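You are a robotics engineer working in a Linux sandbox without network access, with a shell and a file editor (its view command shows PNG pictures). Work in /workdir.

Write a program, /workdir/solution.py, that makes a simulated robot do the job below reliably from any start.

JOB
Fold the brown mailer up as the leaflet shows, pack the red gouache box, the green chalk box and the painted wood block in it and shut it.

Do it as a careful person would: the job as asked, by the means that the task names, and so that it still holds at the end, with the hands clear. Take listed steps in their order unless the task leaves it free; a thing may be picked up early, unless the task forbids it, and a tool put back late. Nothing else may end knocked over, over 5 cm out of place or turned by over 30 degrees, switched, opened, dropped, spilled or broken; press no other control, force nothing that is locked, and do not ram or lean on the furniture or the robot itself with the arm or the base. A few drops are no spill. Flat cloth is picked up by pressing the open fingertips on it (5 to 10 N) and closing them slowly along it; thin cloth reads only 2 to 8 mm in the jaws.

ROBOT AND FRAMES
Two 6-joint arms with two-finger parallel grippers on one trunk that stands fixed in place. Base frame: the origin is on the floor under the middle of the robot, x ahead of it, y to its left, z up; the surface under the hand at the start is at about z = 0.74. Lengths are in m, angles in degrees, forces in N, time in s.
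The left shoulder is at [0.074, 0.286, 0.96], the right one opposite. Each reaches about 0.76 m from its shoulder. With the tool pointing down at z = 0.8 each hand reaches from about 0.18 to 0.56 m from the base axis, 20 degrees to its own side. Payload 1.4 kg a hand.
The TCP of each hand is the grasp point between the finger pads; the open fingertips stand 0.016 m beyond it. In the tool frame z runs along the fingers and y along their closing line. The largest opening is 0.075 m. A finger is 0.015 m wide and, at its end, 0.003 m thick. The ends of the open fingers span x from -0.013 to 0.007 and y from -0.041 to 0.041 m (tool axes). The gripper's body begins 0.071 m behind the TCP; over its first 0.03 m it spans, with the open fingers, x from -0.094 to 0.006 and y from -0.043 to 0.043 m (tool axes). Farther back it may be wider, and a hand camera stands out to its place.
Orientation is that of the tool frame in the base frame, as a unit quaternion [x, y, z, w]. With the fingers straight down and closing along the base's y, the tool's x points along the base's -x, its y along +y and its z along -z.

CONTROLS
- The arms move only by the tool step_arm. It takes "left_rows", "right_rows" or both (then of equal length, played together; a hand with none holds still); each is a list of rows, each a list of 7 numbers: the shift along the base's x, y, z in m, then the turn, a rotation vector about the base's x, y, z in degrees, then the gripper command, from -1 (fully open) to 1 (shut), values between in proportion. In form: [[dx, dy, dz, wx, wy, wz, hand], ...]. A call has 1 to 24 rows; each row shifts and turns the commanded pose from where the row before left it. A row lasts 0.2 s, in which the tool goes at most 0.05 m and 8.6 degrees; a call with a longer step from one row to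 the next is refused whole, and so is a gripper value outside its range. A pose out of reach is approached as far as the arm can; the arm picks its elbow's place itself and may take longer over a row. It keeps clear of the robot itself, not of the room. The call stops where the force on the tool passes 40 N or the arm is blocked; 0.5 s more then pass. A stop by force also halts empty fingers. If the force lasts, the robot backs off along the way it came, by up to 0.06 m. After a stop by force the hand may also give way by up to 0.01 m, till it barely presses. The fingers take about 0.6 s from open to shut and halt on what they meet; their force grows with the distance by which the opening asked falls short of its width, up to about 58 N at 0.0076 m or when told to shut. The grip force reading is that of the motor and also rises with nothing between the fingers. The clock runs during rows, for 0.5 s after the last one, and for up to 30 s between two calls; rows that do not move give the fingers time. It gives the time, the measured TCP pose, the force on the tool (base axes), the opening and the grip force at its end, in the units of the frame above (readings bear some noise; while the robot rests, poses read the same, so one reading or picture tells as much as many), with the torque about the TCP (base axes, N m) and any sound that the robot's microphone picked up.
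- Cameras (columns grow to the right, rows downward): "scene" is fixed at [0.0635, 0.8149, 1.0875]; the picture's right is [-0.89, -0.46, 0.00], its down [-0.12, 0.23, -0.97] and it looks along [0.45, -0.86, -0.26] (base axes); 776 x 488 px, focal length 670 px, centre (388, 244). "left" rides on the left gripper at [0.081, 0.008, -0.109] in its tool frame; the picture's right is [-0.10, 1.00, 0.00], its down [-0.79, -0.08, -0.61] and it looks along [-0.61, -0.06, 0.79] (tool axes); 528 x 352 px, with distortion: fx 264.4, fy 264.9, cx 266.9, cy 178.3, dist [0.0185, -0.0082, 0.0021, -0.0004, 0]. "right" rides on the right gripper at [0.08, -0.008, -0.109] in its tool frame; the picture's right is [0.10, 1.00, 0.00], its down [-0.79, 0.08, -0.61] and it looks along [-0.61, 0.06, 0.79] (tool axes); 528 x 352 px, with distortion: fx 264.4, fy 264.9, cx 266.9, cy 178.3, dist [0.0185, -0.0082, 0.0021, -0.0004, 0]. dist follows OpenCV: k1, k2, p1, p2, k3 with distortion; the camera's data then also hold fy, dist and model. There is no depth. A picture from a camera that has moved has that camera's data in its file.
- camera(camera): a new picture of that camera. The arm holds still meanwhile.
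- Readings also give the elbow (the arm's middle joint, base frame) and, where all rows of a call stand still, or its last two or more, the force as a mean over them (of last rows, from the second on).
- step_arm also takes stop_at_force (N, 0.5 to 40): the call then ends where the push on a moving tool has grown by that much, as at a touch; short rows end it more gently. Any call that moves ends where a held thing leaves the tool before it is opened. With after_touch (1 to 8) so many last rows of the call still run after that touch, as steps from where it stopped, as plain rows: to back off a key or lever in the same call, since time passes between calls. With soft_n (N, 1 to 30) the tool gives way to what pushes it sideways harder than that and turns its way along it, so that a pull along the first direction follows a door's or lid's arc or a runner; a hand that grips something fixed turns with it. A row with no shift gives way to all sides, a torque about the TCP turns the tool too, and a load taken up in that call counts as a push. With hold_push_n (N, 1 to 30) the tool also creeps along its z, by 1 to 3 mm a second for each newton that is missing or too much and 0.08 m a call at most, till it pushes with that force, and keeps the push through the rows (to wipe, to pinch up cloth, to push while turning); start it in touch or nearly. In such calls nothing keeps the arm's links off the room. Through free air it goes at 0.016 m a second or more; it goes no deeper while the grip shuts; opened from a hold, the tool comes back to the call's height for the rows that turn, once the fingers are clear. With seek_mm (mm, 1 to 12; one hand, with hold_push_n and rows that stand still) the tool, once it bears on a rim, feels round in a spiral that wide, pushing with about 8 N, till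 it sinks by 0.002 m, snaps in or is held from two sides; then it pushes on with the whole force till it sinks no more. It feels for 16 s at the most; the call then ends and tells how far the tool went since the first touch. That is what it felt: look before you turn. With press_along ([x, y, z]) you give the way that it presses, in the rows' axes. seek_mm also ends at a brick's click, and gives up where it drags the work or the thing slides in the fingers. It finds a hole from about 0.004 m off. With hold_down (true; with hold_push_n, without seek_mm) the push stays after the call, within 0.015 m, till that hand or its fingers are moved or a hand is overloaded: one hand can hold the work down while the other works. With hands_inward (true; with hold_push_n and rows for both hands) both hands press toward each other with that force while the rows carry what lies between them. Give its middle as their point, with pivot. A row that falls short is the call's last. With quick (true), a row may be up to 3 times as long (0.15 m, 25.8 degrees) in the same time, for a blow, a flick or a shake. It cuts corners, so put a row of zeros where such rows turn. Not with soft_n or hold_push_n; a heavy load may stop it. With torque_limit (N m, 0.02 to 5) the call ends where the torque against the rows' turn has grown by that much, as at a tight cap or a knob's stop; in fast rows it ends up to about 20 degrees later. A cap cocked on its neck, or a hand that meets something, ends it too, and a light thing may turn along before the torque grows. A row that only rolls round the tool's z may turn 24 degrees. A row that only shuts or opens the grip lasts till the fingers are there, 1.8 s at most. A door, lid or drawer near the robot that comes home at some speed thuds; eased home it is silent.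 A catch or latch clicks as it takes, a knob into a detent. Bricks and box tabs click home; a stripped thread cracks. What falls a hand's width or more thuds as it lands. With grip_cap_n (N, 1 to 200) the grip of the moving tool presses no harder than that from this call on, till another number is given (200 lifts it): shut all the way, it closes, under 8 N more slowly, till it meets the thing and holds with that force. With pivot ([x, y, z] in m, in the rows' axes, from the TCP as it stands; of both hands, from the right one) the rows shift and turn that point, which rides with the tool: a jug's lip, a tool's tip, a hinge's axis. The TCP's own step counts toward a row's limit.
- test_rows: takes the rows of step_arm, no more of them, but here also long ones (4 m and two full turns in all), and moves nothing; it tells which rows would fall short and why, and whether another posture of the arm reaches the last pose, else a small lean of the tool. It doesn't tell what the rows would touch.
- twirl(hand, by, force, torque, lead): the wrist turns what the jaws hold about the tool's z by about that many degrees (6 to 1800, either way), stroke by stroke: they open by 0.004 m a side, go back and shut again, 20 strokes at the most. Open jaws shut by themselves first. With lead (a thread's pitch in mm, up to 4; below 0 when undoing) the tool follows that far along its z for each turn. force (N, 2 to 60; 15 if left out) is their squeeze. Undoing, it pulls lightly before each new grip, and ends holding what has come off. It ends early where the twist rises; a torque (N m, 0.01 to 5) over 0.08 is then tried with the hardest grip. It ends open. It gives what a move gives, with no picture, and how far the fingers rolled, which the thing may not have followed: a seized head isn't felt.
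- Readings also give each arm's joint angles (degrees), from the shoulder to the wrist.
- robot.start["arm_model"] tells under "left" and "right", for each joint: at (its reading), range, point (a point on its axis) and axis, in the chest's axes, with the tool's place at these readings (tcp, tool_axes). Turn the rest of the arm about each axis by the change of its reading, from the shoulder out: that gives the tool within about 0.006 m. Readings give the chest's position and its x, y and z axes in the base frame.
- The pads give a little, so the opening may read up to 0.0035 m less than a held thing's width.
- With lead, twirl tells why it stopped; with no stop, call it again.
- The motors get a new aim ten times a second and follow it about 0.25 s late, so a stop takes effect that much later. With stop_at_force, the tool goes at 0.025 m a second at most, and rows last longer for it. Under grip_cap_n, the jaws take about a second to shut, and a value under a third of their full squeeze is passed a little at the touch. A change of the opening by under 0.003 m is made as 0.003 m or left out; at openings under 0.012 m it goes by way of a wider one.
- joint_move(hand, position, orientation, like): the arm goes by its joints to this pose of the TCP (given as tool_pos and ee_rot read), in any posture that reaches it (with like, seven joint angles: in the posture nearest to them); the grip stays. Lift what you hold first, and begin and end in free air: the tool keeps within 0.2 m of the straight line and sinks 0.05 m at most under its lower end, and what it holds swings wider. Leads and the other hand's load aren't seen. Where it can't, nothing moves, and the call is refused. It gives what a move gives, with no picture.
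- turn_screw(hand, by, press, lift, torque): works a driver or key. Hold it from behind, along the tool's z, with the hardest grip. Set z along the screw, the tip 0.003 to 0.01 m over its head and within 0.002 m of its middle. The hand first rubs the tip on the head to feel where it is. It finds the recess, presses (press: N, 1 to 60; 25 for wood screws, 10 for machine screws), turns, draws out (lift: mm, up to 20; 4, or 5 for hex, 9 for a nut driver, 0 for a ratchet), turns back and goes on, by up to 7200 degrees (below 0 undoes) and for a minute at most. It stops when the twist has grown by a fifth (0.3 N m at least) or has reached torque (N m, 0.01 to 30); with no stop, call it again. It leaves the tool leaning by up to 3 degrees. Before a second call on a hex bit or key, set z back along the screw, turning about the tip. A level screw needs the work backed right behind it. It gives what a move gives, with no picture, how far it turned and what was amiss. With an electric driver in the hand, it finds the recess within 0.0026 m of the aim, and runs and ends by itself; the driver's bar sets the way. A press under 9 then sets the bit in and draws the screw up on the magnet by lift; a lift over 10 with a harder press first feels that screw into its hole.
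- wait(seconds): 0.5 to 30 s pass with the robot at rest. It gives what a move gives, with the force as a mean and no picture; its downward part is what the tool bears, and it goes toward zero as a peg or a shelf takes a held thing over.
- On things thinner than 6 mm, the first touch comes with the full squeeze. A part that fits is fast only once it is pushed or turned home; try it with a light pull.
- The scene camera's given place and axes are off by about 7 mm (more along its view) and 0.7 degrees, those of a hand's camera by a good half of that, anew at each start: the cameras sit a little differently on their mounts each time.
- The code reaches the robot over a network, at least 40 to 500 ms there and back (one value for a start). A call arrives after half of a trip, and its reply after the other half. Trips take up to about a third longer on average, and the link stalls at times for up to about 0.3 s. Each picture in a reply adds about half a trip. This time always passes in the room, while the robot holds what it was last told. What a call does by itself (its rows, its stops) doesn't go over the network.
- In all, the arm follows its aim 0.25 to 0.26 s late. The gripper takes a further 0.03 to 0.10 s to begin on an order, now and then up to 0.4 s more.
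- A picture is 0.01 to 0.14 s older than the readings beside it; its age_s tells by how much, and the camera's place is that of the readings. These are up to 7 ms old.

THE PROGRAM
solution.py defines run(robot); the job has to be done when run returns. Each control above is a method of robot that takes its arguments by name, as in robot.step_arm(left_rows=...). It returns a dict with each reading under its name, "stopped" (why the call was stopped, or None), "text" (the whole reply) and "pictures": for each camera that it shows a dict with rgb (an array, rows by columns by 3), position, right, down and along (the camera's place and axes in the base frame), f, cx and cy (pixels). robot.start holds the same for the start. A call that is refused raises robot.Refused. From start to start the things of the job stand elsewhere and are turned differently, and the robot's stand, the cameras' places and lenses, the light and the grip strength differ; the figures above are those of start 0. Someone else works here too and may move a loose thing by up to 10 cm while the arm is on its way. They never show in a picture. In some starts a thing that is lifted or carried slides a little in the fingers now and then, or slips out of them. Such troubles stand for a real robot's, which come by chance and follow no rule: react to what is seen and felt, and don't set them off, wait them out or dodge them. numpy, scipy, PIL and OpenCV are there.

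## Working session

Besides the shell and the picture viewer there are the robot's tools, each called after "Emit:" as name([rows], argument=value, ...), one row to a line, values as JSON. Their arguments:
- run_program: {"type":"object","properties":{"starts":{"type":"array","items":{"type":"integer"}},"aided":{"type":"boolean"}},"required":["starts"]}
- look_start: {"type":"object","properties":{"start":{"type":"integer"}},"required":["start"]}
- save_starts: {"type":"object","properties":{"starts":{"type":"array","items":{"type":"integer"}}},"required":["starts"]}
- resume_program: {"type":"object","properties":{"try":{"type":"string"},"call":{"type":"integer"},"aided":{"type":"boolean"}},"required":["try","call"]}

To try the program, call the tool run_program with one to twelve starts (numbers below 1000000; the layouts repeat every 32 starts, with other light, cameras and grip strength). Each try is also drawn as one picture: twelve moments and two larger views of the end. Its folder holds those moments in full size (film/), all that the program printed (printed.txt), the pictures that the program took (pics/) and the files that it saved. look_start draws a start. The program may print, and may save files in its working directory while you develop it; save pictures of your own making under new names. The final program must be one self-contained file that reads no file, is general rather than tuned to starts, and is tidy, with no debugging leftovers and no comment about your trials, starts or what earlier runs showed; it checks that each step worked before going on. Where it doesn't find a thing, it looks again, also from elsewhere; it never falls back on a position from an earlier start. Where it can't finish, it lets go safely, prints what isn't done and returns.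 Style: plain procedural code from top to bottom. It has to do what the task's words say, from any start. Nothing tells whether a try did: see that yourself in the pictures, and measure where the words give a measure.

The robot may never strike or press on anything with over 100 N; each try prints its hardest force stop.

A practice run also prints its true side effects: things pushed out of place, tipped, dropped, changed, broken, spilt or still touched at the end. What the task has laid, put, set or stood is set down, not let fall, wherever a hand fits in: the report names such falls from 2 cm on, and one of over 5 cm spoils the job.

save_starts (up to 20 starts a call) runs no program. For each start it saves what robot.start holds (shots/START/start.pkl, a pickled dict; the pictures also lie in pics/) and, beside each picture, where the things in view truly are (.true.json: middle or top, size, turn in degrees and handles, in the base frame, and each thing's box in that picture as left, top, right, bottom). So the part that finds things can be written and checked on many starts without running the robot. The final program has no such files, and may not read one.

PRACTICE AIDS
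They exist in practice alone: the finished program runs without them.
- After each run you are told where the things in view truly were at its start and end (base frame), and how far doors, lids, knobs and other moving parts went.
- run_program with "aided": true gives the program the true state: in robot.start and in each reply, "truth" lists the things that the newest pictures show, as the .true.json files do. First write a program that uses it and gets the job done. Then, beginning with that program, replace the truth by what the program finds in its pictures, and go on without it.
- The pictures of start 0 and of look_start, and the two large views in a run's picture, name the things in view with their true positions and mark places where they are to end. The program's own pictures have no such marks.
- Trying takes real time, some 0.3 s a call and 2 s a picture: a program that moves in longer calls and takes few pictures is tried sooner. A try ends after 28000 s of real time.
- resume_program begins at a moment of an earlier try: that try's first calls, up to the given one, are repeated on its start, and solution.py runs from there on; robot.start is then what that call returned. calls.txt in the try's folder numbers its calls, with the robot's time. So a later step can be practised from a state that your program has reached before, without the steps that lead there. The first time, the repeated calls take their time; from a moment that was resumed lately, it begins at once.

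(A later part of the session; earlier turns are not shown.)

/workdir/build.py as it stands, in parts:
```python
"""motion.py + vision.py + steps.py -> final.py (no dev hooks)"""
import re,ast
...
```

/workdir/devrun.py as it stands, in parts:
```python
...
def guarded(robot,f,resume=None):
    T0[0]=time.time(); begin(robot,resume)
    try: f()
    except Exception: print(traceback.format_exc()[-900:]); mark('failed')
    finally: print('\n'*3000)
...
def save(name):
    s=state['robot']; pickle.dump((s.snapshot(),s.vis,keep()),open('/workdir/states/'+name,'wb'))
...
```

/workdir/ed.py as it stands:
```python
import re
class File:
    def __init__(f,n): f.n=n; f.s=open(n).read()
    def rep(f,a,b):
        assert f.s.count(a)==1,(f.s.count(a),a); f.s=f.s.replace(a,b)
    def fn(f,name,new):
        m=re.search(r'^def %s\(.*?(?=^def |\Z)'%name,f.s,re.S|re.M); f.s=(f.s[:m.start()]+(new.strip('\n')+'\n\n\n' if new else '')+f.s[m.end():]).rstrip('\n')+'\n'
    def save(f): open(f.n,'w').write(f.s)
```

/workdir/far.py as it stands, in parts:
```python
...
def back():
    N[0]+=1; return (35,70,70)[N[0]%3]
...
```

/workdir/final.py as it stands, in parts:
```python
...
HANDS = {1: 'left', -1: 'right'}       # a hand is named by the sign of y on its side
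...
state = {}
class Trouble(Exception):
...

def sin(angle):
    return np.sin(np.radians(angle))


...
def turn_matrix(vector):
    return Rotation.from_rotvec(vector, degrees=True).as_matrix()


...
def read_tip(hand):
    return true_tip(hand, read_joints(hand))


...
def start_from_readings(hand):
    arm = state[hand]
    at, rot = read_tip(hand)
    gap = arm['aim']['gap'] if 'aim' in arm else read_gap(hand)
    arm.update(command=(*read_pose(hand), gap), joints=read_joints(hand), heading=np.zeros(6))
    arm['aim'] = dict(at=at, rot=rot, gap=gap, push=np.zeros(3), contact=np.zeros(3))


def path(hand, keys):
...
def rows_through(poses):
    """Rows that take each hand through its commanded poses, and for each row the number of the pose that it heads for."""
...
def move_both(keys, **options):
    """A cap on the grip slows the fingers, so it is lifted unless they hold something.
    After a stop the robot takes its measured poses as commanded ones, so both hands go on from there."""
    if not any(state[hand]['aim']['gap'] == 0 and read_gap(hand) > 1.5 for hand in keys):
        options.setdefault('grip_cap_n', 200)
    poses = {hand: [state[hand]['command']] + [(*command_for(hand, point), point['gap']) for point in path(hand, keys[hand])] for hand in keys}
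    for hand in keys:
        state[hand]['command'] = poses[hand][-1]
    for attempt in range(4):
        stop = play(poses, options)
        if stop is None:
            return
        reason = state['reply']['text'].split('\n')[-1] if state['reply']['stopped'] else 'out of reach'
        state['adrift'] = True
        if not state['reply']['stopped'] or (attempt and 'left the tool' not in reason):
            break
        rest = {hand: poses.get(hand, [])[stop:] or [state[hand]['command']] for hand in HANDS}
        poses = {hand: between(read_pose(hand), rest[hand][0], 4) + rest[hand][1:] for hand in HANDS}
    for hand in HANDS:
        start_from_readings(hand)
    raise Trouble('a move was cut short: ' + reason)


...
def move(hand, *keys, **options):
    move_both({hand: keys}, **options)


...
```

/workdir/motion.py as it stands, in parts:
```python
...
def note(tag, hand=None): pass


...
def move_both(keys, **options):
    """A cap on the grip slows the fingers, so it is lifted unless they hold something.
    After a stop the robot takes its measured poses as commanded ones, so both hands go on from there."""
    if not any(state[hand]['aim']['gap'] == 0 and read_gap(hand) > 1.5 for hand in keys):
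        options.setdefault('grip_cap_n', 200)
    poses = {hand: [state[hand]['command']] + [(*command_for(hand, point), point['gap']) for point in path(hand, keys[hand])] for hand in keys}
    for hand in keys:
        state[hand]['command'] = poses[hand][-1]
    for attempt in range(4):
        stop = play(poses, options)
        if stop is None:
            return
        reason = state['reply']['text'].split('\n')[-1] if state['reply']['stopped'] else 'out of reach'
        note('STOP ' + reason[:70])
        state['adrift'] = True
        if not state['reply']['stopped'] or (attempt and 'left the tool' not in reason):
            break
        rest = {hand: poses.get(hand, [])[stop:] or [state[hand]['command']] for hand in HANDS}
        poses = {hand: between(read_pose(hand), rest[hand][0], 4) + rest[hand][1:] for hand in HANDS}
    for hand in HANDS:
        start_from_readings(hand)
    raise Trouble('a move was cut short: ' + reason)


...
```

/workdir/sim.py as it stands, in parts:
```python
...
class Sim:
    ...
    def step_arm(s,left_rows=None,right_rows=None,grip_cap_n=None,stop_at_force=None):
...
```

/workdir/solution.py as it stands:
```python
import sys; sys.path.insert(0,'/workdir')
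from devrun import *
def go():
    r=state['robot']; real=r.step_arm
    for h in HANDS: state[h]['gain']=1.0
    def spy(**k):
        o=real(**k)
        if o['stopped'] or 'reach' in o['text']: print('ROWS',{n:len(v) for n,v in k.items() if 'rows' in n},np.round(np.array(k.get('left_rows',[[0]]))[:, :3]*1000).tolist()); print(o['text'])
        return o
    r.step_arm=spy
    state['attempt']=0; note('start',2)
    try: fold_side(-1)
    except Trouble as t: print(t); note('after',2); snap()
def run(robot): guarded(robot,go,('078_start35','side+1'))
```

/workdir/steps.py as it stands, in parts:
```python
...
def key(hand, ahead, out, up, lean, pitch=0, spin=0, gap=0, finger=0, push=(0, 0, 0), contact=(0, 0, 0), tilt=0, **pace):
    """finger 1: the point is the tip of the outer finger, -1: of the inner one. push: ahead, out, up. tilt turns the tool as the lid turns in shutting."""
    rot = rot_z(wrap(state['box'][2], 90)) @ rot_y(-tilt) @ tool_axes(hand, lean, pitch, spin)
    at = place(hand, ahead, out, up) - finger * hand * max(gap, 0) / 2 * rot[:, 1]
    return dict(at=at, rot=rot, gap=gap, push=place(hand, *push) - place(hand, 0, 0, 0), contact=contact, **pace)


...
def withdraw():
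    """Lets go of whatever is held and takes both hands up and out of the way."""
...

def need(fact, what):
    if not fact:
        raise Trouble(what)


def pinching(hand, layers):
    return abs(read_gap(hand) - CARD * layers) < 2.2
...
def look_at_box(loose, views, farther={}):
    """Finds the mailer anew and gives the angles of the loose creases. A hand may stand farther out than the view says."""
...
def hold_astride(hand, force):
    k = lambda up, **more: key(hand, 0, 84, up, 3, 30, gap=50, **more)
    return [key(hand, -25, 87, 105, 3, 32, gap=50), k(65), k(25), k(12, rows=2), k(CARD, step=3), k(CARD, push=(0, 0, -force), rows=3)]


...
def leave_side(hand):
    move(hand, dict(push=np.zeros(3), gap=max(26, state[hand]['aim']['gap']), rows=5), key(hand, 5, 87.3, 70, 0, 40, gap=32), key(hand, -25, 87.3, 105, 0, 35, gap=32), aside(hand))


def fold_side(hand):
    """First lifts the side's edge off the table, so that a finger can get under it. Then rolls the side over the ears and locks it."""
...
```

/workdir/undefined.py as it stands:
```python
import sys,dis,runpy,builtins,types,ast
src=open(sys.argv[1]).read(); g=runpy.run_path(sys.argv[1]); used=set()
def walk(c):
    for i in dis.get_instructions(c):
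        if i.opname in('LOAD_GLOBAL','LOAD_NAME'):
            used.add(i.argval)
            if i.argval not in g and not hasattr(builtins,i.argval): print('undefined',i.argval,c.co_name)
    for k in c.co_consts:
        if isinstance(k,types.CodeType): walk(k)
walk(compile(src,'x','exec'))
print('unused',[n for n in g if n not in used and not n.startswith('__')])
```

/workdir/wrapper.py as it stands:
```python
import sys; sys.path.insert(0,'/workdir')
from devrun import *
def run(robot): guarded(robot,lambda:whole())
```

Emit:
resume_program(try="078_start35", call=286, aided=true)

```text
start 35: the program ran to its end; ended at 667 s after 8 calls; force stops 0; side effects: order box left roll is still touched; picture: runs/079_start35/film.png
truly, at the start (base frame, m): brown mailer middle [0.425, 0.114, 0.741], turned -86.0 degrees; red gouache box middle [0.364, -0.321, 0.748], turned -19.0 degrees; brown mailer inside top [0.429, 0.114, 0.743], turned -86.0 degrees; green chalk box middle [0.501, -0.307, 0.748], turned -179.0 degrees; painted wood block middle [0.466, 0.424, 0.748], turned 102.0 degrees; brown mailer right front ear middle [0.343, -0.004, 0.741], turned to -0.0 degrees (shut 90.0, open 0.0); brown mailer right inner wall middle [0.438, -0.086, 0.741], turned to 0.0 degrees (shut 90.0, open 0.0); brown mailer right wall top middle [0.435, -0.049, 0.741], turned to 0.0 degrees (shut 90.0, open 0.0); brown mailer right outer wall middle [0.433, -0.011, 0.741], turned to -0.0 degrees (shut 90.0, open 0.0); brown mailer left inner wall middle [0.412, 0.314, 0.741], turned to 0.0 degrees (shut 90.0, open 0.0); brown mailer front wall middle [0.334, 0.108, 0.741], turned to 0.0 degrees (shut 90.0, open 0.0); brown mailer right back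 ear middle [0.522, 0.007, 0.741], turned to 0.0 degrees (shut 90.0, open 0.0); brown mailer left wall top middle [0.414, 0.277, 0.741], turned to 0.0 degrees (shut 90.0, open 0.0); brown mailer left outer wall middle [0.417, 0.239, 0.741], turned to -0.0 degrees (shut 90.0, open 0.0); brown mailer left front ear middle [0.328, 0.221, 0.741], turned to -0.0 degrees (shut 90.0, open 0.0); blue t-shirt middle [0.631, 0.638, 0.772], its own corners (two of the hem, then the upper outer ends) [[0.636, 0.559, 0.741], [0.627, 0.631, 0.741], [0.729, 0.687, 0.741], [0.554, 0.583, 0.741]], the middle of its top edge [0.653, 0.722, 0.745], 21% lying open
truly, at the end (base frame, m): brown mailer middle [0.379, 0.001, 0.742], turned -88.0 degrees; red gouache box middle [0.392, -0.363, 0.748], turned 0.0 degrees; brown mailer inside top [0.383, 0.001, 0.743], turned -88.0 degrees; green chalk box middle [0.485, -0.427, 0.748], turned -180.0 degrees; brown mailer left inner wall middle [0.376, 0.085, 0.777], turned to 93.3 degrees (shut 90.0, open 0.0); brown mailer left outer wall middle [0.376, 0.091, 0.776], turned to 90.4 degrees (shut 90.0, open 0.0); brown mailer left back ear middle [0.408, 0.089, 0.775], turned to 90.0 degrees (shut 90.0, open 0.0); brown mailer left wall top middle [0.376, 0.087, 0.811], turned to 86.9 degrees (shut 90.0, open 0.0); brown mailer front wall middle [0.322, -0.001, 0.776], turned to 90.3 degrees (shut 90.0, open 0.0); brown mailer back wall middle [0.436, 0.003, 0.776], turned to 88.0 degrees (shut 90.0, open 0.0); brown mailer left lid wing middle [0.435, 0.108, 0.865], turned to 1.3 degrees (shut 90.0, open 0.0); brown mailer right inner wall middle [0.385, -0.2, 0.742], turned to 0.0 degrees (shut 90.0, open 0.0); brown mailer right lid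 wing middle [0.442, -0.102, 0.865], turned to 1.4 degrees (shut 90.0, open 0.0); brown mailer right wall top middle [0.384, -0.163, 0.742], turned to 0.2 degrees (shut 90.0, open 0.0); brown mailer lid middle [0.439, 0.003, 0.865], turned to 0.6 degrees (shut 90.0, open 0.0); brown mailer right front ear middle [0.35, -0.092, 0.775], turned to 80.1 degrees (shut 90.0, open 0.0)
truly, parts that move: brown mailer right front ear turns from 90 (shut) to 0 (open) degrees: -0 at the start, -2.5 to 168.5 on the way, 80.1 at the end; brown mailer right inner wall turns from 90 (shut) to 0 (open) degrees: 0 at the start, 0 to 0 on the way, 0 at the end; brown mailer right wall top turns from 90 (shut) to 0 (open) degrees: 0 at the start, 0 to 0.2 on the way, 0.2 at the end; brown mailer right outer wall turns from 90 (shut) to 0 (open) degrees: -0 at the start, -0 to 3.2 on the way, 0.2 at the end; brown mailer left inner wall turns from 90 (shut) to 0 (open) degrees: 0 at the start, 0 to 124.3 on the way, 93.3 at the end; brown mailer front wall turns from 90 (shut) to 0 (open) degrees: 0 at the start, 0 to 135.8 on the way, 90.3 at the end; brown mailer right back ear turns from 90 (shut) to 0 (open) degrees: 0 at the start, -5.4 to 150 on the way, 86.6 at the end; brown mailer left wall top turns from 90 (shut) to 0 (open) degrees: 0 at the start, -2.1 to 86.9 on the way, 86.9 at the end
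```

```bash
cd /workdir && cp final_070.py solution.py; grep -v '^$' runs/079_start35/printed.txt | cut -c1-900; ls runs/079_start35/pics runs/079_start35/film
```

```text
286 654 start  l e(-2,0,-5) w0 F(2,0,1) g0 r e(-1,1,-4) w1 F(1,-1,1) g0 lt=74 rfe=80 lfe=90 lO=90 lI=105 lbe=90 rbe=87 T=8 box(-1,-1,0)
292 659 look  
         agree 743/1 front 90/? back 89/? err[ 0.9 -0.1  0.2] 
ROWS {'left_rows': 20, 'right_rows': 20} [[4.0, -7.0, -17.0], [5.0, -8.0, -8.0], [5.0, -8.0, -8.0], [5.0, -8.0, -8.0], [5.0, -8.0, -9.0], [5.0, -8.0, -9.0], [5.0, -8.0, -9.0], [10.0, -13.0, -3.0], [17.0, -5.0, -16.0], [13.0, -1.0, -21.0], [-12.0, 10.0, -31.0], [-0.0, 0.0, -20.0], [-0.0, 0.0, -7.0], [-0.0, 0.0, -7.0], [-0.0, 0.0, -3.0], [-0.0, 0.0, -3.0], [-0.0, 0.0, -3.0], [-23.0, 15.0, -17.0], [-24.0, 15.0, -14.0], [-24.0, 16.0, -12.0]]
time: 666.2
left_tool_pos: [0.3603, 0.0796, 0.7568]
left_ee_rot: [-0.033, 0.968, -0.037, 0.248]
left_contact_force: [0.1, 0.4, 26.3]
left_moment: [0.08, 1.04, -0.03]
left_finger_gap: 0.0506
left_gripper_force: 0.1
left_joint angles: [38.8, 28.9, 0.0, 127.6, -1.7, 105.0, 39.3]
left_elbow: [0.1751, 0.2071, 1.1912]
left hand out of reach, approached as far as the arm can: row 20 (row 20: the arm would meet the robot's body; short by 0.007 m and 1.0 degrees)
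right_tool_pos: [0.365, -0.2234, 0.8743]
right_ee_rot: [0.005, 0.98, 0.128, 0.155]
right_contact_force: [-0.5, 0.4, 1.4]
right_moment: [-0.04, 0.02, 0.03]
right_finger_gap: 0.0603
right_gripper_force: 0.1
right_joint angles: [6.4, 5.9, 0.0, 124.3, 30.0, 77.7, 9.1]
right_elbow: [0.107, -0.2949, 1.223]
left joints allow a turn about the tool's z of: [170.0, -80.0]
right joints allow a turn about the tool's z of: [110.0, -130.0]
chest position: [-0.0003, -0.0002, 0.9599]
chest axes: [[1.0, 0.0, 0.0003], [0.0, 1.0, 0.0001], [-0.0003, -0.0001, 1.0]]
293 666 STOP out of reach lI=93 lt=87 F=90 B=88
a move was cut short: out of reach
293 666 after  l e(0,0,0) w0 F(0,0,26) g51 r e(0,0,0) w0 F(0,0,1) g60
runs/079_start35/film:
00_0s.png
01_27s.png
02_57s.png
03_104s.png
04_131s.png
05_166s.png
06_214s.png
07_273s.png
08_343s.png
09_474s.png
10_590s.png
11_667s.png

runs/079_start35/pics:
335_left.json
335_left.png
336_right.json
336_right.png
338_left.json
338_left.png
339_right.json
339_right.png
341_scene.json
341_scene.png
```

```bash
cd /workdir && cat > solution.py <<'EOF'
import numpy as np
def run(robot):
    def go(tag,rows):
        o=robot.step_arm(right_rows=[[*r,0,0,0,-1] for r in rows]+[[0,0,0,0,0,0,-1]]*2)
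        print(tag,o['right_tool_pos'],np.round(o['right_ee_rot'],3),o['stopped'],round(o['time'],1),[l for l in o['text'].split('\n') if 'reach' in l])
    go('down',[[0,0.01,-0.03]]*6)
    go('a',[[-0.01,0,0]]*2); go('home',[[0.01,0,0]]*2)
    go('in and out',[[-0.02,0,0]]*8+[[0.02,0,0]]*8)
    go('a',[[-0.01,0,0]]*2); go('home',[[0.01,0,0]]*2)
    go('in',[[-0.02,0,0]]*8)
    go('out',[[0.02,0,0]]*8)
    go('a',[[-0.01,0,0]]*2); go('home',[[0.01,0,0]]*2)
EOF
```

```text
(no output)
```

Emit:
run_program(starts=[0], aided=true)

```text
start 0: the program ran to its end; ended at 17 s after 10 calls; force stops 0; side effects: none; picture: runs/080_start0/film.png
truly, at the start (base frame, m): brown mailer middle [0.508, -0.066, 0.741], turned 19.0 degrees; red gouache box middle [0.404, -0.341, 0.748], turned 2.0 degrees; brown mailer inside top [0.507, -0.062, 0.743], turned 19.0 degrees; green chalk box middle [0.543, -0.325, 0.748], turned -10.0 degrees; painted wood block middle [0.441, 0.316, 0.748], turned -42.0 degrees; brown mailer left inner wall middle [0.319, -0.132, 0.741], turned to 0.0 degrees (shut 90.0, open 0.0); brown mailer left wall top middle [0.354, -0.12, 0.741], turned to 0.0 degrees (shut 90.0, open 0.0); brown mailer left lid wing middle [0.349, 0.07, 0.741], turned to 0.0 degrees (shut 90.0, open 0.0); brown mailer left outer wall middle [0.389, -0.107, 0.741], turned to -0.0 degrees (shut 90.0, open 0.0); brown mailer left front ear middle [0.431, -0.188, 0.741], turned to -0.0 degrees (shut 90.0, open 0.0); brown mailer left back ear middle [0.372, -0.018, 0.741], turned to 0.0 degrees (shut 90.0, open 0.0); brown mailer lid middle [0.448, 0.104, 0.741], turned to -0.0 degrees (shut 90.0, open 0.0); brown mailer tuck flap middle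 [0.42, 0.185, 0.741], turned to -0.0 degrees (shut 90.0, open 0.0); brown mailer back wall middle [0.478, 0.02, 0.741], turned to -0.0 degrees (shut 90.0, open 0.0); brown mailer front wall middle [0.538, -0.152, 0.741], turned to 0.0 degrees (shut 90.0, open 0.0); brown mailer right lid wing middle [0.548, 0.139, 0.741], turned to 0.0 degrees (shut 90.0, open 0.0)
truly, at the end (base frame, m): brown mailer middle [0.508, -0.066, 0.741], turned 19.0 degrees; red gouache box middle [0.404, -0.341, 0.748], turned 2.0 degrees; brown mailer inside top [0.507, -0.062, 0.743], turned 19.0 degrees; green chalk box middle [0.543, -0.325, 0.748], turned -10.0 degrees; painted wood block middle [0.441, 0.316, 0.748], turned -42.0 degrees; brown mailer left wall top middle [0.354, -0.12, 0.741], turned to 0.0 degrees (shut 90.0, open 0.0); brown mailer left inner wall middle [0.319, -0.132, 0.741], turned to 0.0 degrees (shut 90.0, open 0.0); brown mailer left outer wall middle [0.389, -0.107, 0.741], turned to -0.0 degrees (shut 90.0, open 0.0); brown mailer left back ear middle [0.372, -0.018, 0.741], turned to 0.0 degrees (shut 90.0, open 0.0); brown mailer left front ear middle [0.431, -0.188, 0.741], turned to -0.0 degrees (shut 90.0, open 0.0); brown mailer left lid wing middle [0.349, 0.07, 0.741], turned to 0.0 degrees (shut 90.0, open 0.0); brown mailer back wall middle [0.478, 0.02, 0.741], turned to -0.0 degrees (shut 90.0, open 0.0); brown mailer front wall middle [0.538, -0.152, 0.741], turned to 0.0 degrees (shut 90.0, open 0.0); brown mailer lid middle [0.448, 0.104, 0.741], turned to -0.0 degrees (shut 90.0, open 0.0); brown mailer right back ear middle [0.585, 0.056, 0.741], turned to 0.0 degrees (shut 90.0, open 0.0); brown mailer tuck flap middle [0.42, 0.185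, 0.741], turned to -0.0 degrees (shut 90.0, open 0.0)
truly, parts that move: brown mailer left inner wall turns from 90 (shut) to 0 (open) degrees: 0 at the start, 0 to 0 on the way, 0 at the end; brown mailer left wall top turns from 90 (shut) to 0 (open) degrees: 0 at the start, 0 to 0 on the way, 0 at the end; brown mailer left lid wing turns from 90 (shut) to 0 (open) degrees: 0 at the start, 0 to 0 on the way, 0 at the end; brown mailer left outer wall turns from 90 (shut) to 0 (open) degrees: -0 at the start, -0 to -0 on the way, -0 at the end; brown mailer left front ear turns from 90 (shut) to 0 (open) degrees: -0 at the start, -0 to -0 on the way, -0 at the end; brown mailer left back ear turns from 90 (shut) to 0 (open) degrees: 0 at the start, 0 to 0 on the way, 0 at the end; brown mailer lid turns from 90 (shut) to 0 (open) degrees: -0 at the start, -0 to -0 on the way, -0 at the end; brown mailer tuck flap turns from 90 (shut) to 0 (open) degrees: -0 at the start, -0 to -0 on the way, -0 at the end
down [0.2931, -0.1034, 0.8167] [-0.01   1.     0.013  0.004] None 2.2 []
a [0.2689, -0.1067, 0.8044] [-0.009  1.     0.001 -0.014] None 3.7 []
home [0.2874, -0.1023, 0.8112] [-0.001  1.     0.013  0.003] None 5.2 []
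in and out [0.1719, -0.1062, 0.8085] [-0.011  1.     0.    -0.009] None 7.4 ["right hand out of reach, approached as far as the arm can: row 7 (row 7: the arm would meet the robot's body; short by 0.019 m and 0.0 degrees)"]
a [0.1717, -0.1057, 0.8085] [-0.009  1.     0.001 -0.009] None 8.3 ["right hand out of reach, approached as far as the arm can: row 1 (row 1: the arm would meet the robot's body; short by 0.01 m and 0.0 degrees)"]
home [0.1864, -0.1058, 0.8116] [ 0.     1.     0.008 -0.002] None 9.8 []
in [0.1717, -0.1062, 0.8081] [-0.011  1.     0.001 -0.008] None 10.9 ["right hand out of reach, approached as far as the arm can: row 2 (row 2: the arm would meet the robot's body; short by 0.021 m and 0.0 degrees)"]
out [0.3319, -0.1008, 0.8133] [0.    1.    0.014 0.011] None 13.6 []
a [0.3107, -0.1072, 0.8042] [-0.008  1.     0.001 -0.01 ] None 15.2 []
home [0.3308, -0.101, 0.813] [-0.001  1.     0.014  0.01 ] None 16.6 []
```

```bash
cd /workdir && cp final_070.py solution.py; cat runs/080_start0/printed.txt | cut -c1-330
```

```text
down [0.2931, -0.1034, 0.8167] [-0.01   1.     0.013  0.004] None 2.2 []
a [0.2689, -0.1067, 0.8044] [-0.009  1.     0.001 -0.014] None 3.7 []
home [0.2874, -0.1023, 0.8112] [-0.001  1.     0.013  0.003] None 5.2 []
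in and out [0.1719, -0.1062, 0.8085] [-0.011  1.     0.    -0.009] None 7.4 ["right hand out of reach, approached as far as the arm can: row 7 (row 7: the arm would meet the robot's body; short by 0.019 m and 0.0 degrees)"]
a [0.1717, -0.1057, 0.8085] [-0.009  1.     0.001 -0.009] None 8.3 ["right hand out of reach, approached as far as the arm can: row 1 (row 1: the arm would meet the robot's body; short by 0.01 m and 0.0 degrees)"]
home [0.1864, -0.1058, 0.8116] [ 0.     1.     0.008 -0.002] None 9.8 []
in [0.1717, -0.1062, 0.8081] [-0.011  1.     0.001 -0.008] None 10.9 ["right hand out of reach, approached as far as the arm can: row 2 (row 2: the arm would meet the robot's body; short by 0.021 m and 0.0 degrees)"]
out [0.3319, -0.1008, 0.8133] [0.    1.    0.014 0.011] None 13.6 []
a [0.3107, -0.1072, 0.8042] [-0.008  1.     0.001 -0.01 ] None 15.2 []
home [0.3308, -0.101, 0.813] [-0.001  1.     0.014  0.01 ] None 16.6 []
```

```bash
cd /workdir && cp motion.py motion_078.py && cat > p.py <<'EOF'
from ed import File
f=File('motion.py')
f.fn('play','''def fall_short(poses, rows):
    """To keep clear of itself, the robot has held the last of these rows back. If the fingertips have arrived, that only eases their push."""
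    arrived = all(np.linalg.norm(read_tip(hand)[0] - state[hand]['aim']['at']) < 20 for hand in rows)
    note('SHORT', 2)
    for hand in rows:
        (pos, rot, gap), steps = poses[hand][0], np.array(rows[hand])
        short = re.search(HANDS[hand] + r' hand out of reach.*short by (\\d\\.\\d+)', state['reply']['text'])
        steps[-1] *= max(0, 1 - float(short[1]) / (np.linalg.norm(steps[-1, :3]) + 0.0001)) if short else 1
        for step in steps:
            pos, rot = pos + 1000 * step[:3], turn_matrix(step[3:6]) @ rot
        if not arrived:
            start_from_readings(hand)
        state[hand]['command'] = pos, rot, gap
    need(arrived, 'a move fell short')


def play(poses, options):
    """Gives the number of the pose at which the robot was stopped, or None."""
    rows, targets = rows_through(poses)
    for first in range(0, len(targets), 24):
        reply = state['robot'].step_arm(**{HANDS[hand] + '_rows': rows[hand][first:first + 24] for hand in rows}, **options)
        state['reply'] = reply
        state['clicks'] = state.get('clicks', 0) + reply['text'].count('click')
        if reply['stopped'] or 'out of reach' in reply['text']:
            state['adrift'] = True
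            row = re.search(r'row (\\d+)', reply['text'])
            played = first + (int(row[1]) if row else 1)
            return targets[played - 1] if reply['stopped'] else fall_short(poses, {hand: rows[hand][:played] for hand in rows})
''')
f.rep('''[-1] if state['reply']['stopped'] else 'out of reach'
        note('STOP ' + reason[:70])
        state['adrift'] = True
        if not state['reply']['stopped'] or (attempt and 'left the tool' not in reason):
''','''[-1]
        note('STOP ' + reason[:70])
        if attempt and 'left the tool' not in reason:
''')
f.rep('''def sin(angle):''','''def need(fact, what):
    if not fact:
        raise Trouble(what)


def sin(angle):''')
f.save()
f=File('steps.py'); f.fn('need',''); f.save()
EOF
python3 p.py; python3 build.py; python3 undefined.py final.py; cat > solution.py <<'EOF'
import sys; sys.path.insert(0,'/workdir')
from devrun import *
def go():
    for h in HANDS: state[h]['gain']=1.0
    state['attempt']=0; fold_side(-1); note('after',2); look_at_box(['front','back'],[(-70,150,170,10,15,-50)])
    print('forced: too hard a push far too near the robot')
    try: move(1,*hold_astride(1,15)); move(1,dict(push=[0,0,-25],rows=3)); note('pushed',1); move(1,dict(push=[0,0,0],rows=3)); note('eased',1); leave_side(1); note('left',1)
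    except Trouble as t: print(t); withdraw()
    try: move(1,key(1,-100,87,150,0,30),key(1,-260,87,100,0,30),key(1,-260,200,100,0,30))
    except Trouble as t: print(t); note('short',1); withdraw(); note('withdrawn',2)
def run(robot): guarded(robot,go,('078_start35','side+1'))
EOF
```

```text
1635 lines, longest 180
unused ['run']
```

Emit:
resume_program(try="078_start35", call=286, aided=true)

```text
start 35: the program ran to its end; ended at 718 s after 30 calls; force stops 0; side effects: none; picture: runs/081_start35/film.png
truly, at the start (base frame, m): brown mailer middle [0.425, 0.114, 0.741], turned -86.0 degrees; red gouache box middle [0.364, -0.321, 0.748], turned -19.0 degrees; brown mailer inside top [0.429, 0.114, 0.743], turned -86.0 degrees; green chalk box middle [0.501, -0.307, 0.748], turned -179.0 degrees; painted wood block middle [0.466, 0.424, 0.748], turned 102.0 degrees; brown mailer right front ear middle [0.343, -0.004, 0.741], turned to -0.0 degrees (shut 90.0, open 0.0); brown mailer right inner wall middle [0.438, -0.086, 0.741], turned to 0.0 degrees (shut 90.0, open 0.0); brown mailer right wall top middle [0.435, -0.049, 0.741], turned to 0.0 degrees (shut 90.0, open 0.0); brown mailer right outer wall middle [0.433, -0.011, 0.741], turned to -0.0 degrees (shut 90.0, open 0.0); brown mailer left inner wall middle [0.412, 0.314, 0.741], turned to 0.0 degrees (shut 90.0, open 0.0); brown mailer front wall middle [0.334, 0.108, 0.741], turned to 0.0 degrees (shut 90.0, open 0.0); brown mailer right back ear middle [0.522, 0.007, 0.741], turned to 0.0 degrees (shut 90.0, open 0.0); brown mailer left wall top middle [0.414, 0.277, 0.741], turned to 0.0 degrees (shut 90.0, open 0.0); brown mailer left outer wall middle [0.417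, 0.239, 0.741], turned to -0.0 degrees (shut 90.0, open 0.0); brown mailer left front ear middle [0.328, 0.221, 0.741], turned to -0.0 degrees (shut 90.0, open 0.0); blue t-shirt middle [0.631, 0.638, 0.772], its own corners (two of the hem, then the upper outer ends) [[0.636, 0.559, 0.741], [0.627, 0.631, 0.741], [0.729, 0.687, 0.741], [0.554, 0.583, 0.741]], the middle of its top edge [0.653, 0.722, 0.745], 21% lying open
truly, at the end (base frame, m): brown mailer middle [0.383, -0.006, 0.741], turned -86.0 degrees; red gouache box middle [0.392, -0.363, 0.748], turned 0.0 degrees; brown mailer inside top [0.387, -0.006, 0.743], turned -86.0 degrees; green chalk box middle [0.485, -0.427, 0.748], turned -180.0 degrees; brown mailer right inner wall middle [0.398, -0.202, 0.757], turned to 26.8 degrees (shut 90.0, open 0.0); brown mailer left lid wing middle [0.435, 0.103, 0.865], turned to 1.3 degrees (shut 90.0, open 0.0); brown mailer right lid wing middle [0.45, -0.106, 0.865], turned to 1.4 degrees (shut 90.0, open 0.0); brown mailer right wall top middle [0.395, -0.169, 0.742], turned to -0.2 degrees (shut 90.0, open 0.0); brown mailer left wall top middle [0.377, 0.082, 0.811], turned to 85.6 degrees (shut 90.0, open 0.0); brown mailer right front ear middle [0.359, -0.1, 0.775], turned to 80.1 degrees (shut 90.0, open 0.0); brown mailer right outer wall middle [0.392, -0.131, 0.742], turned to 0.0 degrees (shut 90.0, open 0.0); brown mailer left outer wall middle [0.377, 0.085, 0.776], turned to 89.6 degrees (shut 90.0, open 0.0); brown mailer right back ear middle [0.422, -0.092, 0.775], turned to 86.5 degrees (shut 90.0, open 0.0); brown mailer left inner wall middle [0.377, 0.078, 0.777], turned to 93.8 degrees (shut 90.0, open 0.0); brown mailer left back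 ear middle [0.409, 0.084, 0.775], turned to 89.5 degrees (shut 90.0, open 0.0); brown mailer tuck flap middle [0.441, -0.002, 0.951], turned to 8.3 degrees (shut 90.0, open 0.0)
truly, parts that move: brown mailer right front ear turns from 90 (shut) to 0 (open) degrees: -0 at the start, -0 to 80.1 on the way, 80.1 at the end; brown mailer right inner wall turns from 90 (shut) to 0 (open) degrees: 0 at the start, 0 to 57.9 on the way, 26.8 at the end; brown mailer right wall top turns from 90 (shut) to 0 (open) degrees: 0 at the start, -0.2 to 13.9 on the way, -0.2 at the end; brown mailer right outer wall turns from 90 (shut) to 0 (open) degrees: -0 at the start, -0 to 0.2 on the way, 0 at the end; brown mailer left inner wall turns from 90 (shut) to 0 (open) degrees: 0 at the start, 0 to 105.2 on the way, 93.8 at the end; brown mailer front wall turns from 90 (shut) to 0 (open) degrees: 0 at the start, 0 to 90.3 on the way, 90.3 at the end; brown mailer right back ear turns from 90 (shut) to 0 (open) degrees: 0 at the start, 0 to 86.6 on the way, 86.5 at the end; brown mailer left wall top turns from 90 (shut) to 0 (open) degrees: 0 at the start, 0 to 86.5 on the way, 85.6 at the end
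```

```bash
cd /workdir && cp final_070.py solution.py; grep -v '^$' runs/081_start35/printed.txt | cut -c1-200
```

```text
292 659 look   lt=74 rfe=80 lfe=90 lO=90 lI=105 lbe=90 rbe=87 T=8
         agree 711/1 front 90/? back 89/? err[ 1.  -0.2  0.2] 
293 666 SHORT  l e(-7,2,-2) w2 F(0,1,26) g51 r e(0,0,0) w0 F(0,0,1) g60 lI=94 lt=86 F=90 B=88
293 666 hold   l e(-7,2,-2) w2 F(0,1,26) g51
294 671 press  r e(-7,10,-5) w3 F(-4,14,13) g61
296 679 top    r e(1,3,-1) w1 F(-1,4,2) g60 rI=58 rt=14 box(2,1,2)
298 685 after  l e(1,8,-3) w3 F(2,0,0) g0 r e(-3,2,-3) w0 F(2,0,-1) g60 rI=27 rt=0 box(2,-3,2)
302 689 regain l e(-2,3,-1) w1 F(-1,2,0) g0
303 690 regain r e(-3,1,-1) w1 F(0,1,-2) g0
303 690 look   box(-2,-1,0)
         agree 422/1 front 89/? back 89/? err[ 2.4  0.6 -0.1] 
forced: too hard a push far too near the robot
305 696 SHORT  l e(-8,2,-3) w2 F(1,1,27) g50 r e(-2,1,0) w1 F(0,0,-2) g0
305 696 pushed l e(-8,2,-3) w2 F(1,1,27) g50
306 698 eased  l e(-1,-1,3) w1 F(-3,0,13) g50
307 701 left   l e(2,6,-4) w3 F(3,-1,0) g0 box(-1,-5,0)
308 703 SHORT  l e(59,-111,20) w0 F(0,0,0) g0 r e(-2,1,1) w0 F(0,0,0) g0
a move fell short
308 703 short  l e(0,0,0) w0 F(0,0,0) g0
315 717 regain l e(-3,-1,0) w1 F(-2,-1,-1) g16 margin4
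316 718 regain r e(2,-1,-1) w0 F(-2,-2,-2) g16
316 718 withdrawn l e(-3,-1,0) w1 F(-1,-1,-2) g16 r e(2,-1,-1) w0 F(-2,-2,-2) g16
```

```bash
cd /workdir; cp wrapper.py solution.py; ./drys 4 | cut -c1-160; cp final_070.py solution.py; python3 build.py; python3 undefined.py final.py; cat build.py; diff final_070.py final.py
```

```text
--- 4: MARK shut call 413 real 196
236 473 centred r e(0,1,1) w0 F(0,0,0) g15 F=86  {rf1|F 6 rf-1|F 9} <>
         agree 777/1 tuck 5/28 err[-0.6  1.2 -0.3]  WRONG tuck
         agree 829/1 tuck 52/67 err[-0.2  1.3  0.2]  WRONG tuck
         agree 761/1 wing-1 59/104 err[ 0.3  1.6 -0.2]  WRONG wing-1
371 732 centred l e(-1,1,0) w0 F(0,0,0) g15 F=86 box(5,0,1)  {lf1|F 8 lf-1|F 10} <>
         agree 748/1 wing-1 65/104 err[ 0.   1.2 -0.2]  WRONG wing-1
         agree 690/1 wing+1 124/104 err[ 0.3  1.  -0. ]  WRONG wing+1
422 815 end    F=84 B=91 Lid=90 T=89 rbe=90 rfe=90 rO=90 rt=90 rI=90 rW=104 lbe=90 lfe=90 lO=90 lt=90 lI=90 lW=104  {} <rfe|rt 5 lfe|lt 5>
1635 lines, longest 180
unused ['run']
"""motion.py + vision.py + steps.py -> final.py (no dev hooks)"""
import re,ast
parts=[open(n+'.py').read() for n in('motion','vision','steps')]
s='\n\n'.join(parts)
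s=re.sub(r'^(import|from) .*\n','',s,flags=re.M)
s=s.replace("def note(tag, hand=None): pass\n\n\n","")
s=re.sub(r"^ *(note\(|state\['(surveyed|margin|found)'\]|pose, folds = state\['looked'\]).*\n",'',s,flags=re.M)
head=open('head.txt').read()
s=head+'\n'+s.lstrip('\n')
s=re.sub(r'\n{4,}','\n\n\n',s); s=re.sub(r'\n\n\n([A-Z_]+ = )',r'\n\n\n\1',s)
ast.parse(s); assert not re.search(r"note\(|hovered|boxed|looked'|open\(",s)
open('final.py','w').write(s); print(len(s.split('\n')),'lines, longest',max(map(len,s.split('\n'))))
31a32,36
> def need(fact, what):
>     if not fact:
>         raise Trouble(what)
> 
> 
203a209,223
> def fall_short(poses, rows):
>     """To keep clear of itself, the robot has held the last of these rows back. If the fingertips have arrived, that only eases their push."""
>     arrived = all(np.linalg.norm(read_tip(hand)[0] - state[hand]['aim']['at']) < 20 for hand in rows)
>     for hand in rows:
>         (pos, rot, gap), steps = poses[hand][0], np.array(rows[hand])
>         short = re.search(HANDS[hand] + r' hand out of reach.*short by (\d\.\d+)', state['reply']['text'])
>         steps[-1] *= max(0, 1 - float(short[1]) / (np.linalg.norm(steps[-1, :3]) + 0.0001)) if short else 1
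>         for step in steps:
>             pos, rot = pos + 1000 * step[:3], turn_matrix(step[3:6]) @ rot
>         if not arrived:
>             start_from_readings(hand)
>         state[hand]['command'] = pos, rot, gap
>     need(arrived, 'a move fell short')
> 
> 
205c225
<     """Gives the number of the pose at which the robot stopped, or None."""
---
>     """Gives the number of the pose at which the robot was stopped, or None."""
211a232
>             state['adrift'] = True
213c234,235
<             return targets[first + (int(row[1]) - 1 if row else 0)]
---
>             played = first + (int(row[1]) if row else 1)
>             return targets[played - 1] if reply['stopped'] else fall_short(poses, {hand: rows[hand][:played] for hand in rows})
233,235c255,256
<         reason = state['reply']['text'].split('\n')[-1] if state['reply']['stopped'] else 'out of reach'
<         state['adrift'] = True
<         if not state['reply']['stopped'] or (attempt and 'left the tool' not in reason):
---
>         reason = state['reply']['text'].split('\n')[-1]
>         if attempt and 'left the tool' not in reason:
272a294
> USUAL_LIGHT = 120
353a376
>     """A camera's first picture sets its brightness, and the table's colour, from which all other colours are reckoned."""
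358c381
<     rgb = cv2.GaussianBlur(shot['rgb'].astype(np.float32), (0, 0), 0.7)
---
>     rgb = cv2.GaussianBlur(shot['rgb'].astype(np.float32), (0, 0), 0.7) * arm.setdefault('gain', USUAL_LIGHT / float(shot['rgb'].mean()))
545c568
<     return (abs(picture['warmth'] - 1.15) < 0.55) & (picture['blueness'] < -0.22) & (picture['rgb'].mean(2) > 30)
---
>     return (abs(picture['warmth'] - 1.15) < 0.55) & (picture['blueness'] < -0.08) & (picture['rgb'].mean(2) > 30)
624c647
<         return (warmth > 2) & (blueness > -0.5) & (light > 25)
---
>         return (warmth > 2) & (blueness > -0.5) & (light > 15)
626c649
<         return (warmth < (-0.3 if in_box else -0.6)) & (blueness < 0.6) & (blueness > -0.8) & (light > 20)
---
>         return (warmth < (-0.3 if in_box else -0.6)) & (blueness < 0.6) & (blueness > -0.8) & (light > 14)
676a700
> TUCK_WAY = 45       # items keep within this of the box's middle, or the tuck may land on them
728,732d751
< def need(fact, what):
<     if not fact:
<         raise Trouble(what)
< 
< 
833a853,856
> def toward_far_end(pose, off):
>     return pose + off * rot_z(wrap(pose[2], 180))[:, 0]
> 
> 
835,842c858,869
<     """Heading and pitch for taking an item by its long sides, with the pitch for packing if there is room. None if no grip fits."""
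<     pose = state['items'][item]
<     if room_beside(item, pose[:2] + np.outer([1, -1], rot_z(pose[2])[:2, 1]) * (OPEN / 2 + 2)) < 7:
<         return None
<     grips = [(pitch, room_at_item(hand, pose, heading, pitch), heading) for pitch in range(PACKING_PITCH, -30, -6) for heading in wrap(pose[2] + np.array([0, 180]))]
<     for pitch, room, heading in sorted(grips, reverse=True):
<         if room > 0 and in_reach(hand, *way_to_item(hand, pose, heading, pitch), over_item(pose, heading, pitch, 7, OPEN)):
<             return heading, pitch
---
>     """Heading and pitch for taking an item by its long sides, with the pitch for packing if there is room, and how far off its middle.
>     Close to the robot only the far end can be taken, and a little askew at that. None if no grip fits."""
>     end = ITEMS[item][0] / 2 - 13
>     for off, skew, first, least in [(0, 0, PACKING_PITCH, 0), (end, 0, PACKING_PITCH - 6, -8), (end, 15, PACKING_PITCH - 6, -8)]:
>         pose = toward_far_end(state['items'][item], off)
>         if room_beside(item, pose[:2] + np.outer([1, -1], rot_z(pose[2])[:2, 1]) * (OPEN / 2 + 2)) < 7:
>             continue
>         headings = [heading - np.clip(heading, -skew, skew) for heading in wrap(pose[2] + np.array([0, 180]))]
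>         grips = [(pitch, room_at_item(hand, pose, heading, pitch), heading) for pitch in range(first, -34 if off else -30, -6) for heading in headings]
>         for pitch, room, heading in sorted(grips, reverse=True):
>             if room > least and in_reach(hand, *way_to_item(hand, pose, heading, pitch), over_item(pose, heading, pitch, 7, OPEN)):
>                 return heading, pitch, off
871,872c898,899
<     stances = [(0, 0), (15, 0), (30, 0), (0, 25), (15, 20), (-20, 0), (40, 0)]       # the body leans over the item, and away from the robot
<     for least, turn, (lean, away), spin in itertools.product((0, -20), (0, 25, -25, 50, -50, 80, -80, 120, -120), stances, (90, -90)):
---
>     stances = [(0, 0), (15, 0), (30, 0), (0, 25), (15, 20), (-20, 0), (40, 0), (0, 38)]       # the body leans over the item, and away from the robot
>     for least, turn, (lean, away), spin in itertools.product((0, -20), sorted(range(-120, 121, 12), key=abs), stances, (90, -90)):
878c905
<         safe = room_beside(item, keys[2]['at'][:2]) > 20 and pose[0] + 55 * way[0] > min(pose[0] - 10, state['edge'] + 60)
---
>         safe = room_beside(item, keys[2]['at'][:2]) > 20 and pose[0] + 55 * way[0] > min(pose[0], state['edge'] + 60)
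888a916,921
> def slipped(hand, item):
>     if not holding(hand, item):
>         print('The %s slipped out of the fingers' % item)
>     return not holding(hand, item)
> 
> 
900,901c933,934
<         heading, pitch = grip
<         move(hand, *rise(hand, 55), *way_to_item(hand, pose, heading, pitch), dict(rows=2))
---
>         heading, pitch, off = grip
>         move(hand, *rise(hand, 55), *way_to_item(hand, toward_far_end(pose, off), heading, pitch), dict(rows=2))
909c942
<         if np.hypot(*(seen - pose)[:2]) > 15 or abs(wrap(seen[2] - heading, 180)) > 8:
---
>         if np.hypot(*(seen - pose)[:2]) > 15 or abs(wrap(seen[2] - pose[2], 180)) > 8:
911,912c944,945
<         heading += wrap(seen[2] - heading, 180)
<         over = lambda up, gap, **pace: over_item(seen, heading, pitch, up, gap, -4 * (pitch == PACKING_PITCH), **pace)
---
>         heading += wrap(seen[2] - pose[2], 180)
>         over = lambda up, gap, **pace: over_item(toward_far_end(seen, off), heading, pitch, up, gap, -4 * (pitch == PACKING_PITCH), **pace)
916c949
<             if holding(hand, item):
---
>             if not slipped(hand, item):
926c959
<     carried = holding(hand, item)
---
>     carried = not slipped(hand, item)
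963a997,1006
> def standing_back():
>     """After a look that did not show the mailer, and when a step keeps failing, the hands look from farther out."""
>     return 45 * (state.get('vain looks', 0) % 3 or state['attempt'] in (6, 8))
> 
> 
> def need_sight(found):
>     state['vain looks'] = 0 if found else state.get('vain looks', 0) + 1
>     need(found, 'the mailer was lost from sight')
> 
> 
966c1009
<     pictures = look_with_both(np.clip(middle[0] - 50, 310, 400), np.clip(middle[1], -30, 90), 130, 190, 5, 0, -20, 0)
---
>     pictures = look_with_both(np.clip(middle[0] - 50, 310, 400), np.clip(middle[1], -30, 90), 130 + standing_back(), 190, 5, 0, -20, 0)
970c1013
<     need(agreeing > 100, 'the flat mailer was lost from sight')
---
>     need_sight(agreeing > 100)
1021c1064
<         move_both({hand: [key(hand, ahead, out + farther.get(hand, 0), *view)] for hand in HANDS})
---
>         move_both({hand: [key(hand, ahead, out + farther.get(hand, 0) + standing_back(), *view)] for hand in HANDS})
1033c1076
<     need(agreeing > 30 * len(pictures), 'the mailer was lost from sight')
---
>     need_sight(agreeing > 30 * len(pictures))
1372c1415
<     """Tells whether the item lies in the box, on the others or beside them."""
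---
>     """Where the item lies in the box, on the others or beside them: ahead, out and turn. None if it is not seen there."""
1375d1417
<     score, pose = max((search_item(item, picture, state['box'], 55, level) for level in (floor, CARD)), key=lambda match: match[0])
1377c1419,1450
<     return score > 0.55 and all(abs((pose - state['box'])[:2] @ rot_z(state['box'][2])[:2, :2]) < [65, 40])
---
>     for level in (floor, CARD):
>         score, pose = search_item(item, picture, state['box'], 55, level)
>         ahead, left = (pose - state['box'])[:2] @ rot_z(wrap(state['box'][2], 90))[:2, :2]
>         if score > 0.55 and abs(ahead) < 40 and abs(left) < 65:
>             return ahead, hand * left, wrap(pose[2] - state['box'][2] + 90, 180)
> 
> 
> def packing(hand, ahead, out, up, **more):
>     return key(hand, ahead, out, up, 0, PACKING_PITCH, **more)
> 
> 
> def watching(hand):
>     return key(hand, -70, 235, 190, 20, 15, -50)
> 
> 
> def leave_item(hand, item):
>     move(hand, dict(gap=ITEMS[item][1] + 24), dict(rows=2), packing(hand, -5, 0, 100, gap=OPEN), aside(hand))
> 
> 
> def make_way_for_tuck(hand, item, floor, ahead, out, turn):
>     """Takes an item that lies too near the front wall anew and moves it back. Tells whether it could stay where it was."""
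>     length, width, *_ = ITEMS[item]
>     if ahead - (length * cos(turn) + width * abs(sin(turn))) / 2 > -TUCK_WAY or abs(out) > 20 or abs(turn) > 12:
>         return True
>     shift = min(5 - ahead, 15)
>     over = lambda ahead, up, gap=0, **pace: packing(hand, ahead, out, up, gap=gap, **pace)
>     move(-hand, watching(-hand))
>     move(hand, over(-25, 105, OPEN), over(0, 92, OPEN), over(0, floor + 28, OPEN, step=15), over(0, floor + 8, OPEN, step=4), dict(rows=2))
>     move(hand, dict(gap=0), dict(rows=6), grip_cap_n=12)
>     if holding(hand, item):
>         move(hand, over(0, floor + 16, rows=3), over(shift, floor + 16, step=5), over(shift, floor + 6, step=3), dict(rows=2))
>     leave_item(hand, item)
1388,1389c1461,1464
<     if item in state['packed'] and any(look_into_box(hand, item, floor) for hand in HANDS):
<         return True
---
>     for hand in HANDS:
>         lying = item in state['packed'] and look_into_box(hand, item, floor)
>         if lying:
>             return state['attempt'] > 7 or make_way_for_tuck(hand, item, floor, *lying)
1392,1395c1467,1469
<         carrying = lambda ahead, out, up, **pace: key(hand, ahead, out, up, 0, PACKING_PITCH, **pace)
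<         way = [carrying(-25, 190, 35, step=25), carrying(-25, 165, 97), carrying(-25, 0, 97, step=25), carrying(0, 0, 92)]
<         move_both({hand: [dict(rot=way[0]['rot']), *way], -hand: [key(-hand, -70, 235, 190, 20, 15, -50)]})
<         if not holding(hand, item) or box_in_place(-hand):
---
>         way = [packing(hand, -25, 190, 35, step=25), packing(hand, -25, 165, 97), packing(hand, -25, 0, 97, step=25), packing(hand, 0, 0, 92)]
>         move_both({hand: [dict(rot=way[0]['rot']), *way], -hand: [watching(-hand)]})
>         if slipped(hand, item) or box_in_place(-hand):
1398,1399c1472,1474
<                 move(hand, carrying(0, 0, floor + 22, step=15), carrying(0, 0, floor + 5, step=3), dict(rows=2))
<             move(hand, dict(gap=ITEMS[item][1] + 24), dict(rows=2), key(hand, -5, 0, 100, 0, PACKING_PITCH, gap=OPEN), aside(hand))
---
>                 move(hand, packing(hand, 0, 0, floor + 22, step=15), packing(hand, 0, 0, floor + 5, step=3), dict(rows=2))
>                 slipped(hand, item)
>             leave_item(hand, item)
1502a1578
>     """The lid is shut if the finger has felt it go all the way down, and a look shows that it has stayed there."""
1504c1580
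<     if lid > 78:
---
>     if lid > 78 and state.get('lid down'):
1512c1588
<         move(hand, key(hand, -30, 170, 190, 50, 15, -50, OPEN), on_top(lid - 15), on_top(76, force=3, step=6))
---
>         move(hand, key(hand, -30, 170, 190, 50, 15, -50, OPEN), on_top(min(lid, 75) - 15), on_top(76, force=3, step=6))
1514a1591
>     state['lid down'] = trailing(hand)[2] < 0
```

```bash
cd /workdir && cp final.py final_082.py && cp final.py solution.py && cp steps.py steps_082.py && cp vision.py vision_082.py && cp motion.py motion_082.py
```

```text
(no output)
```

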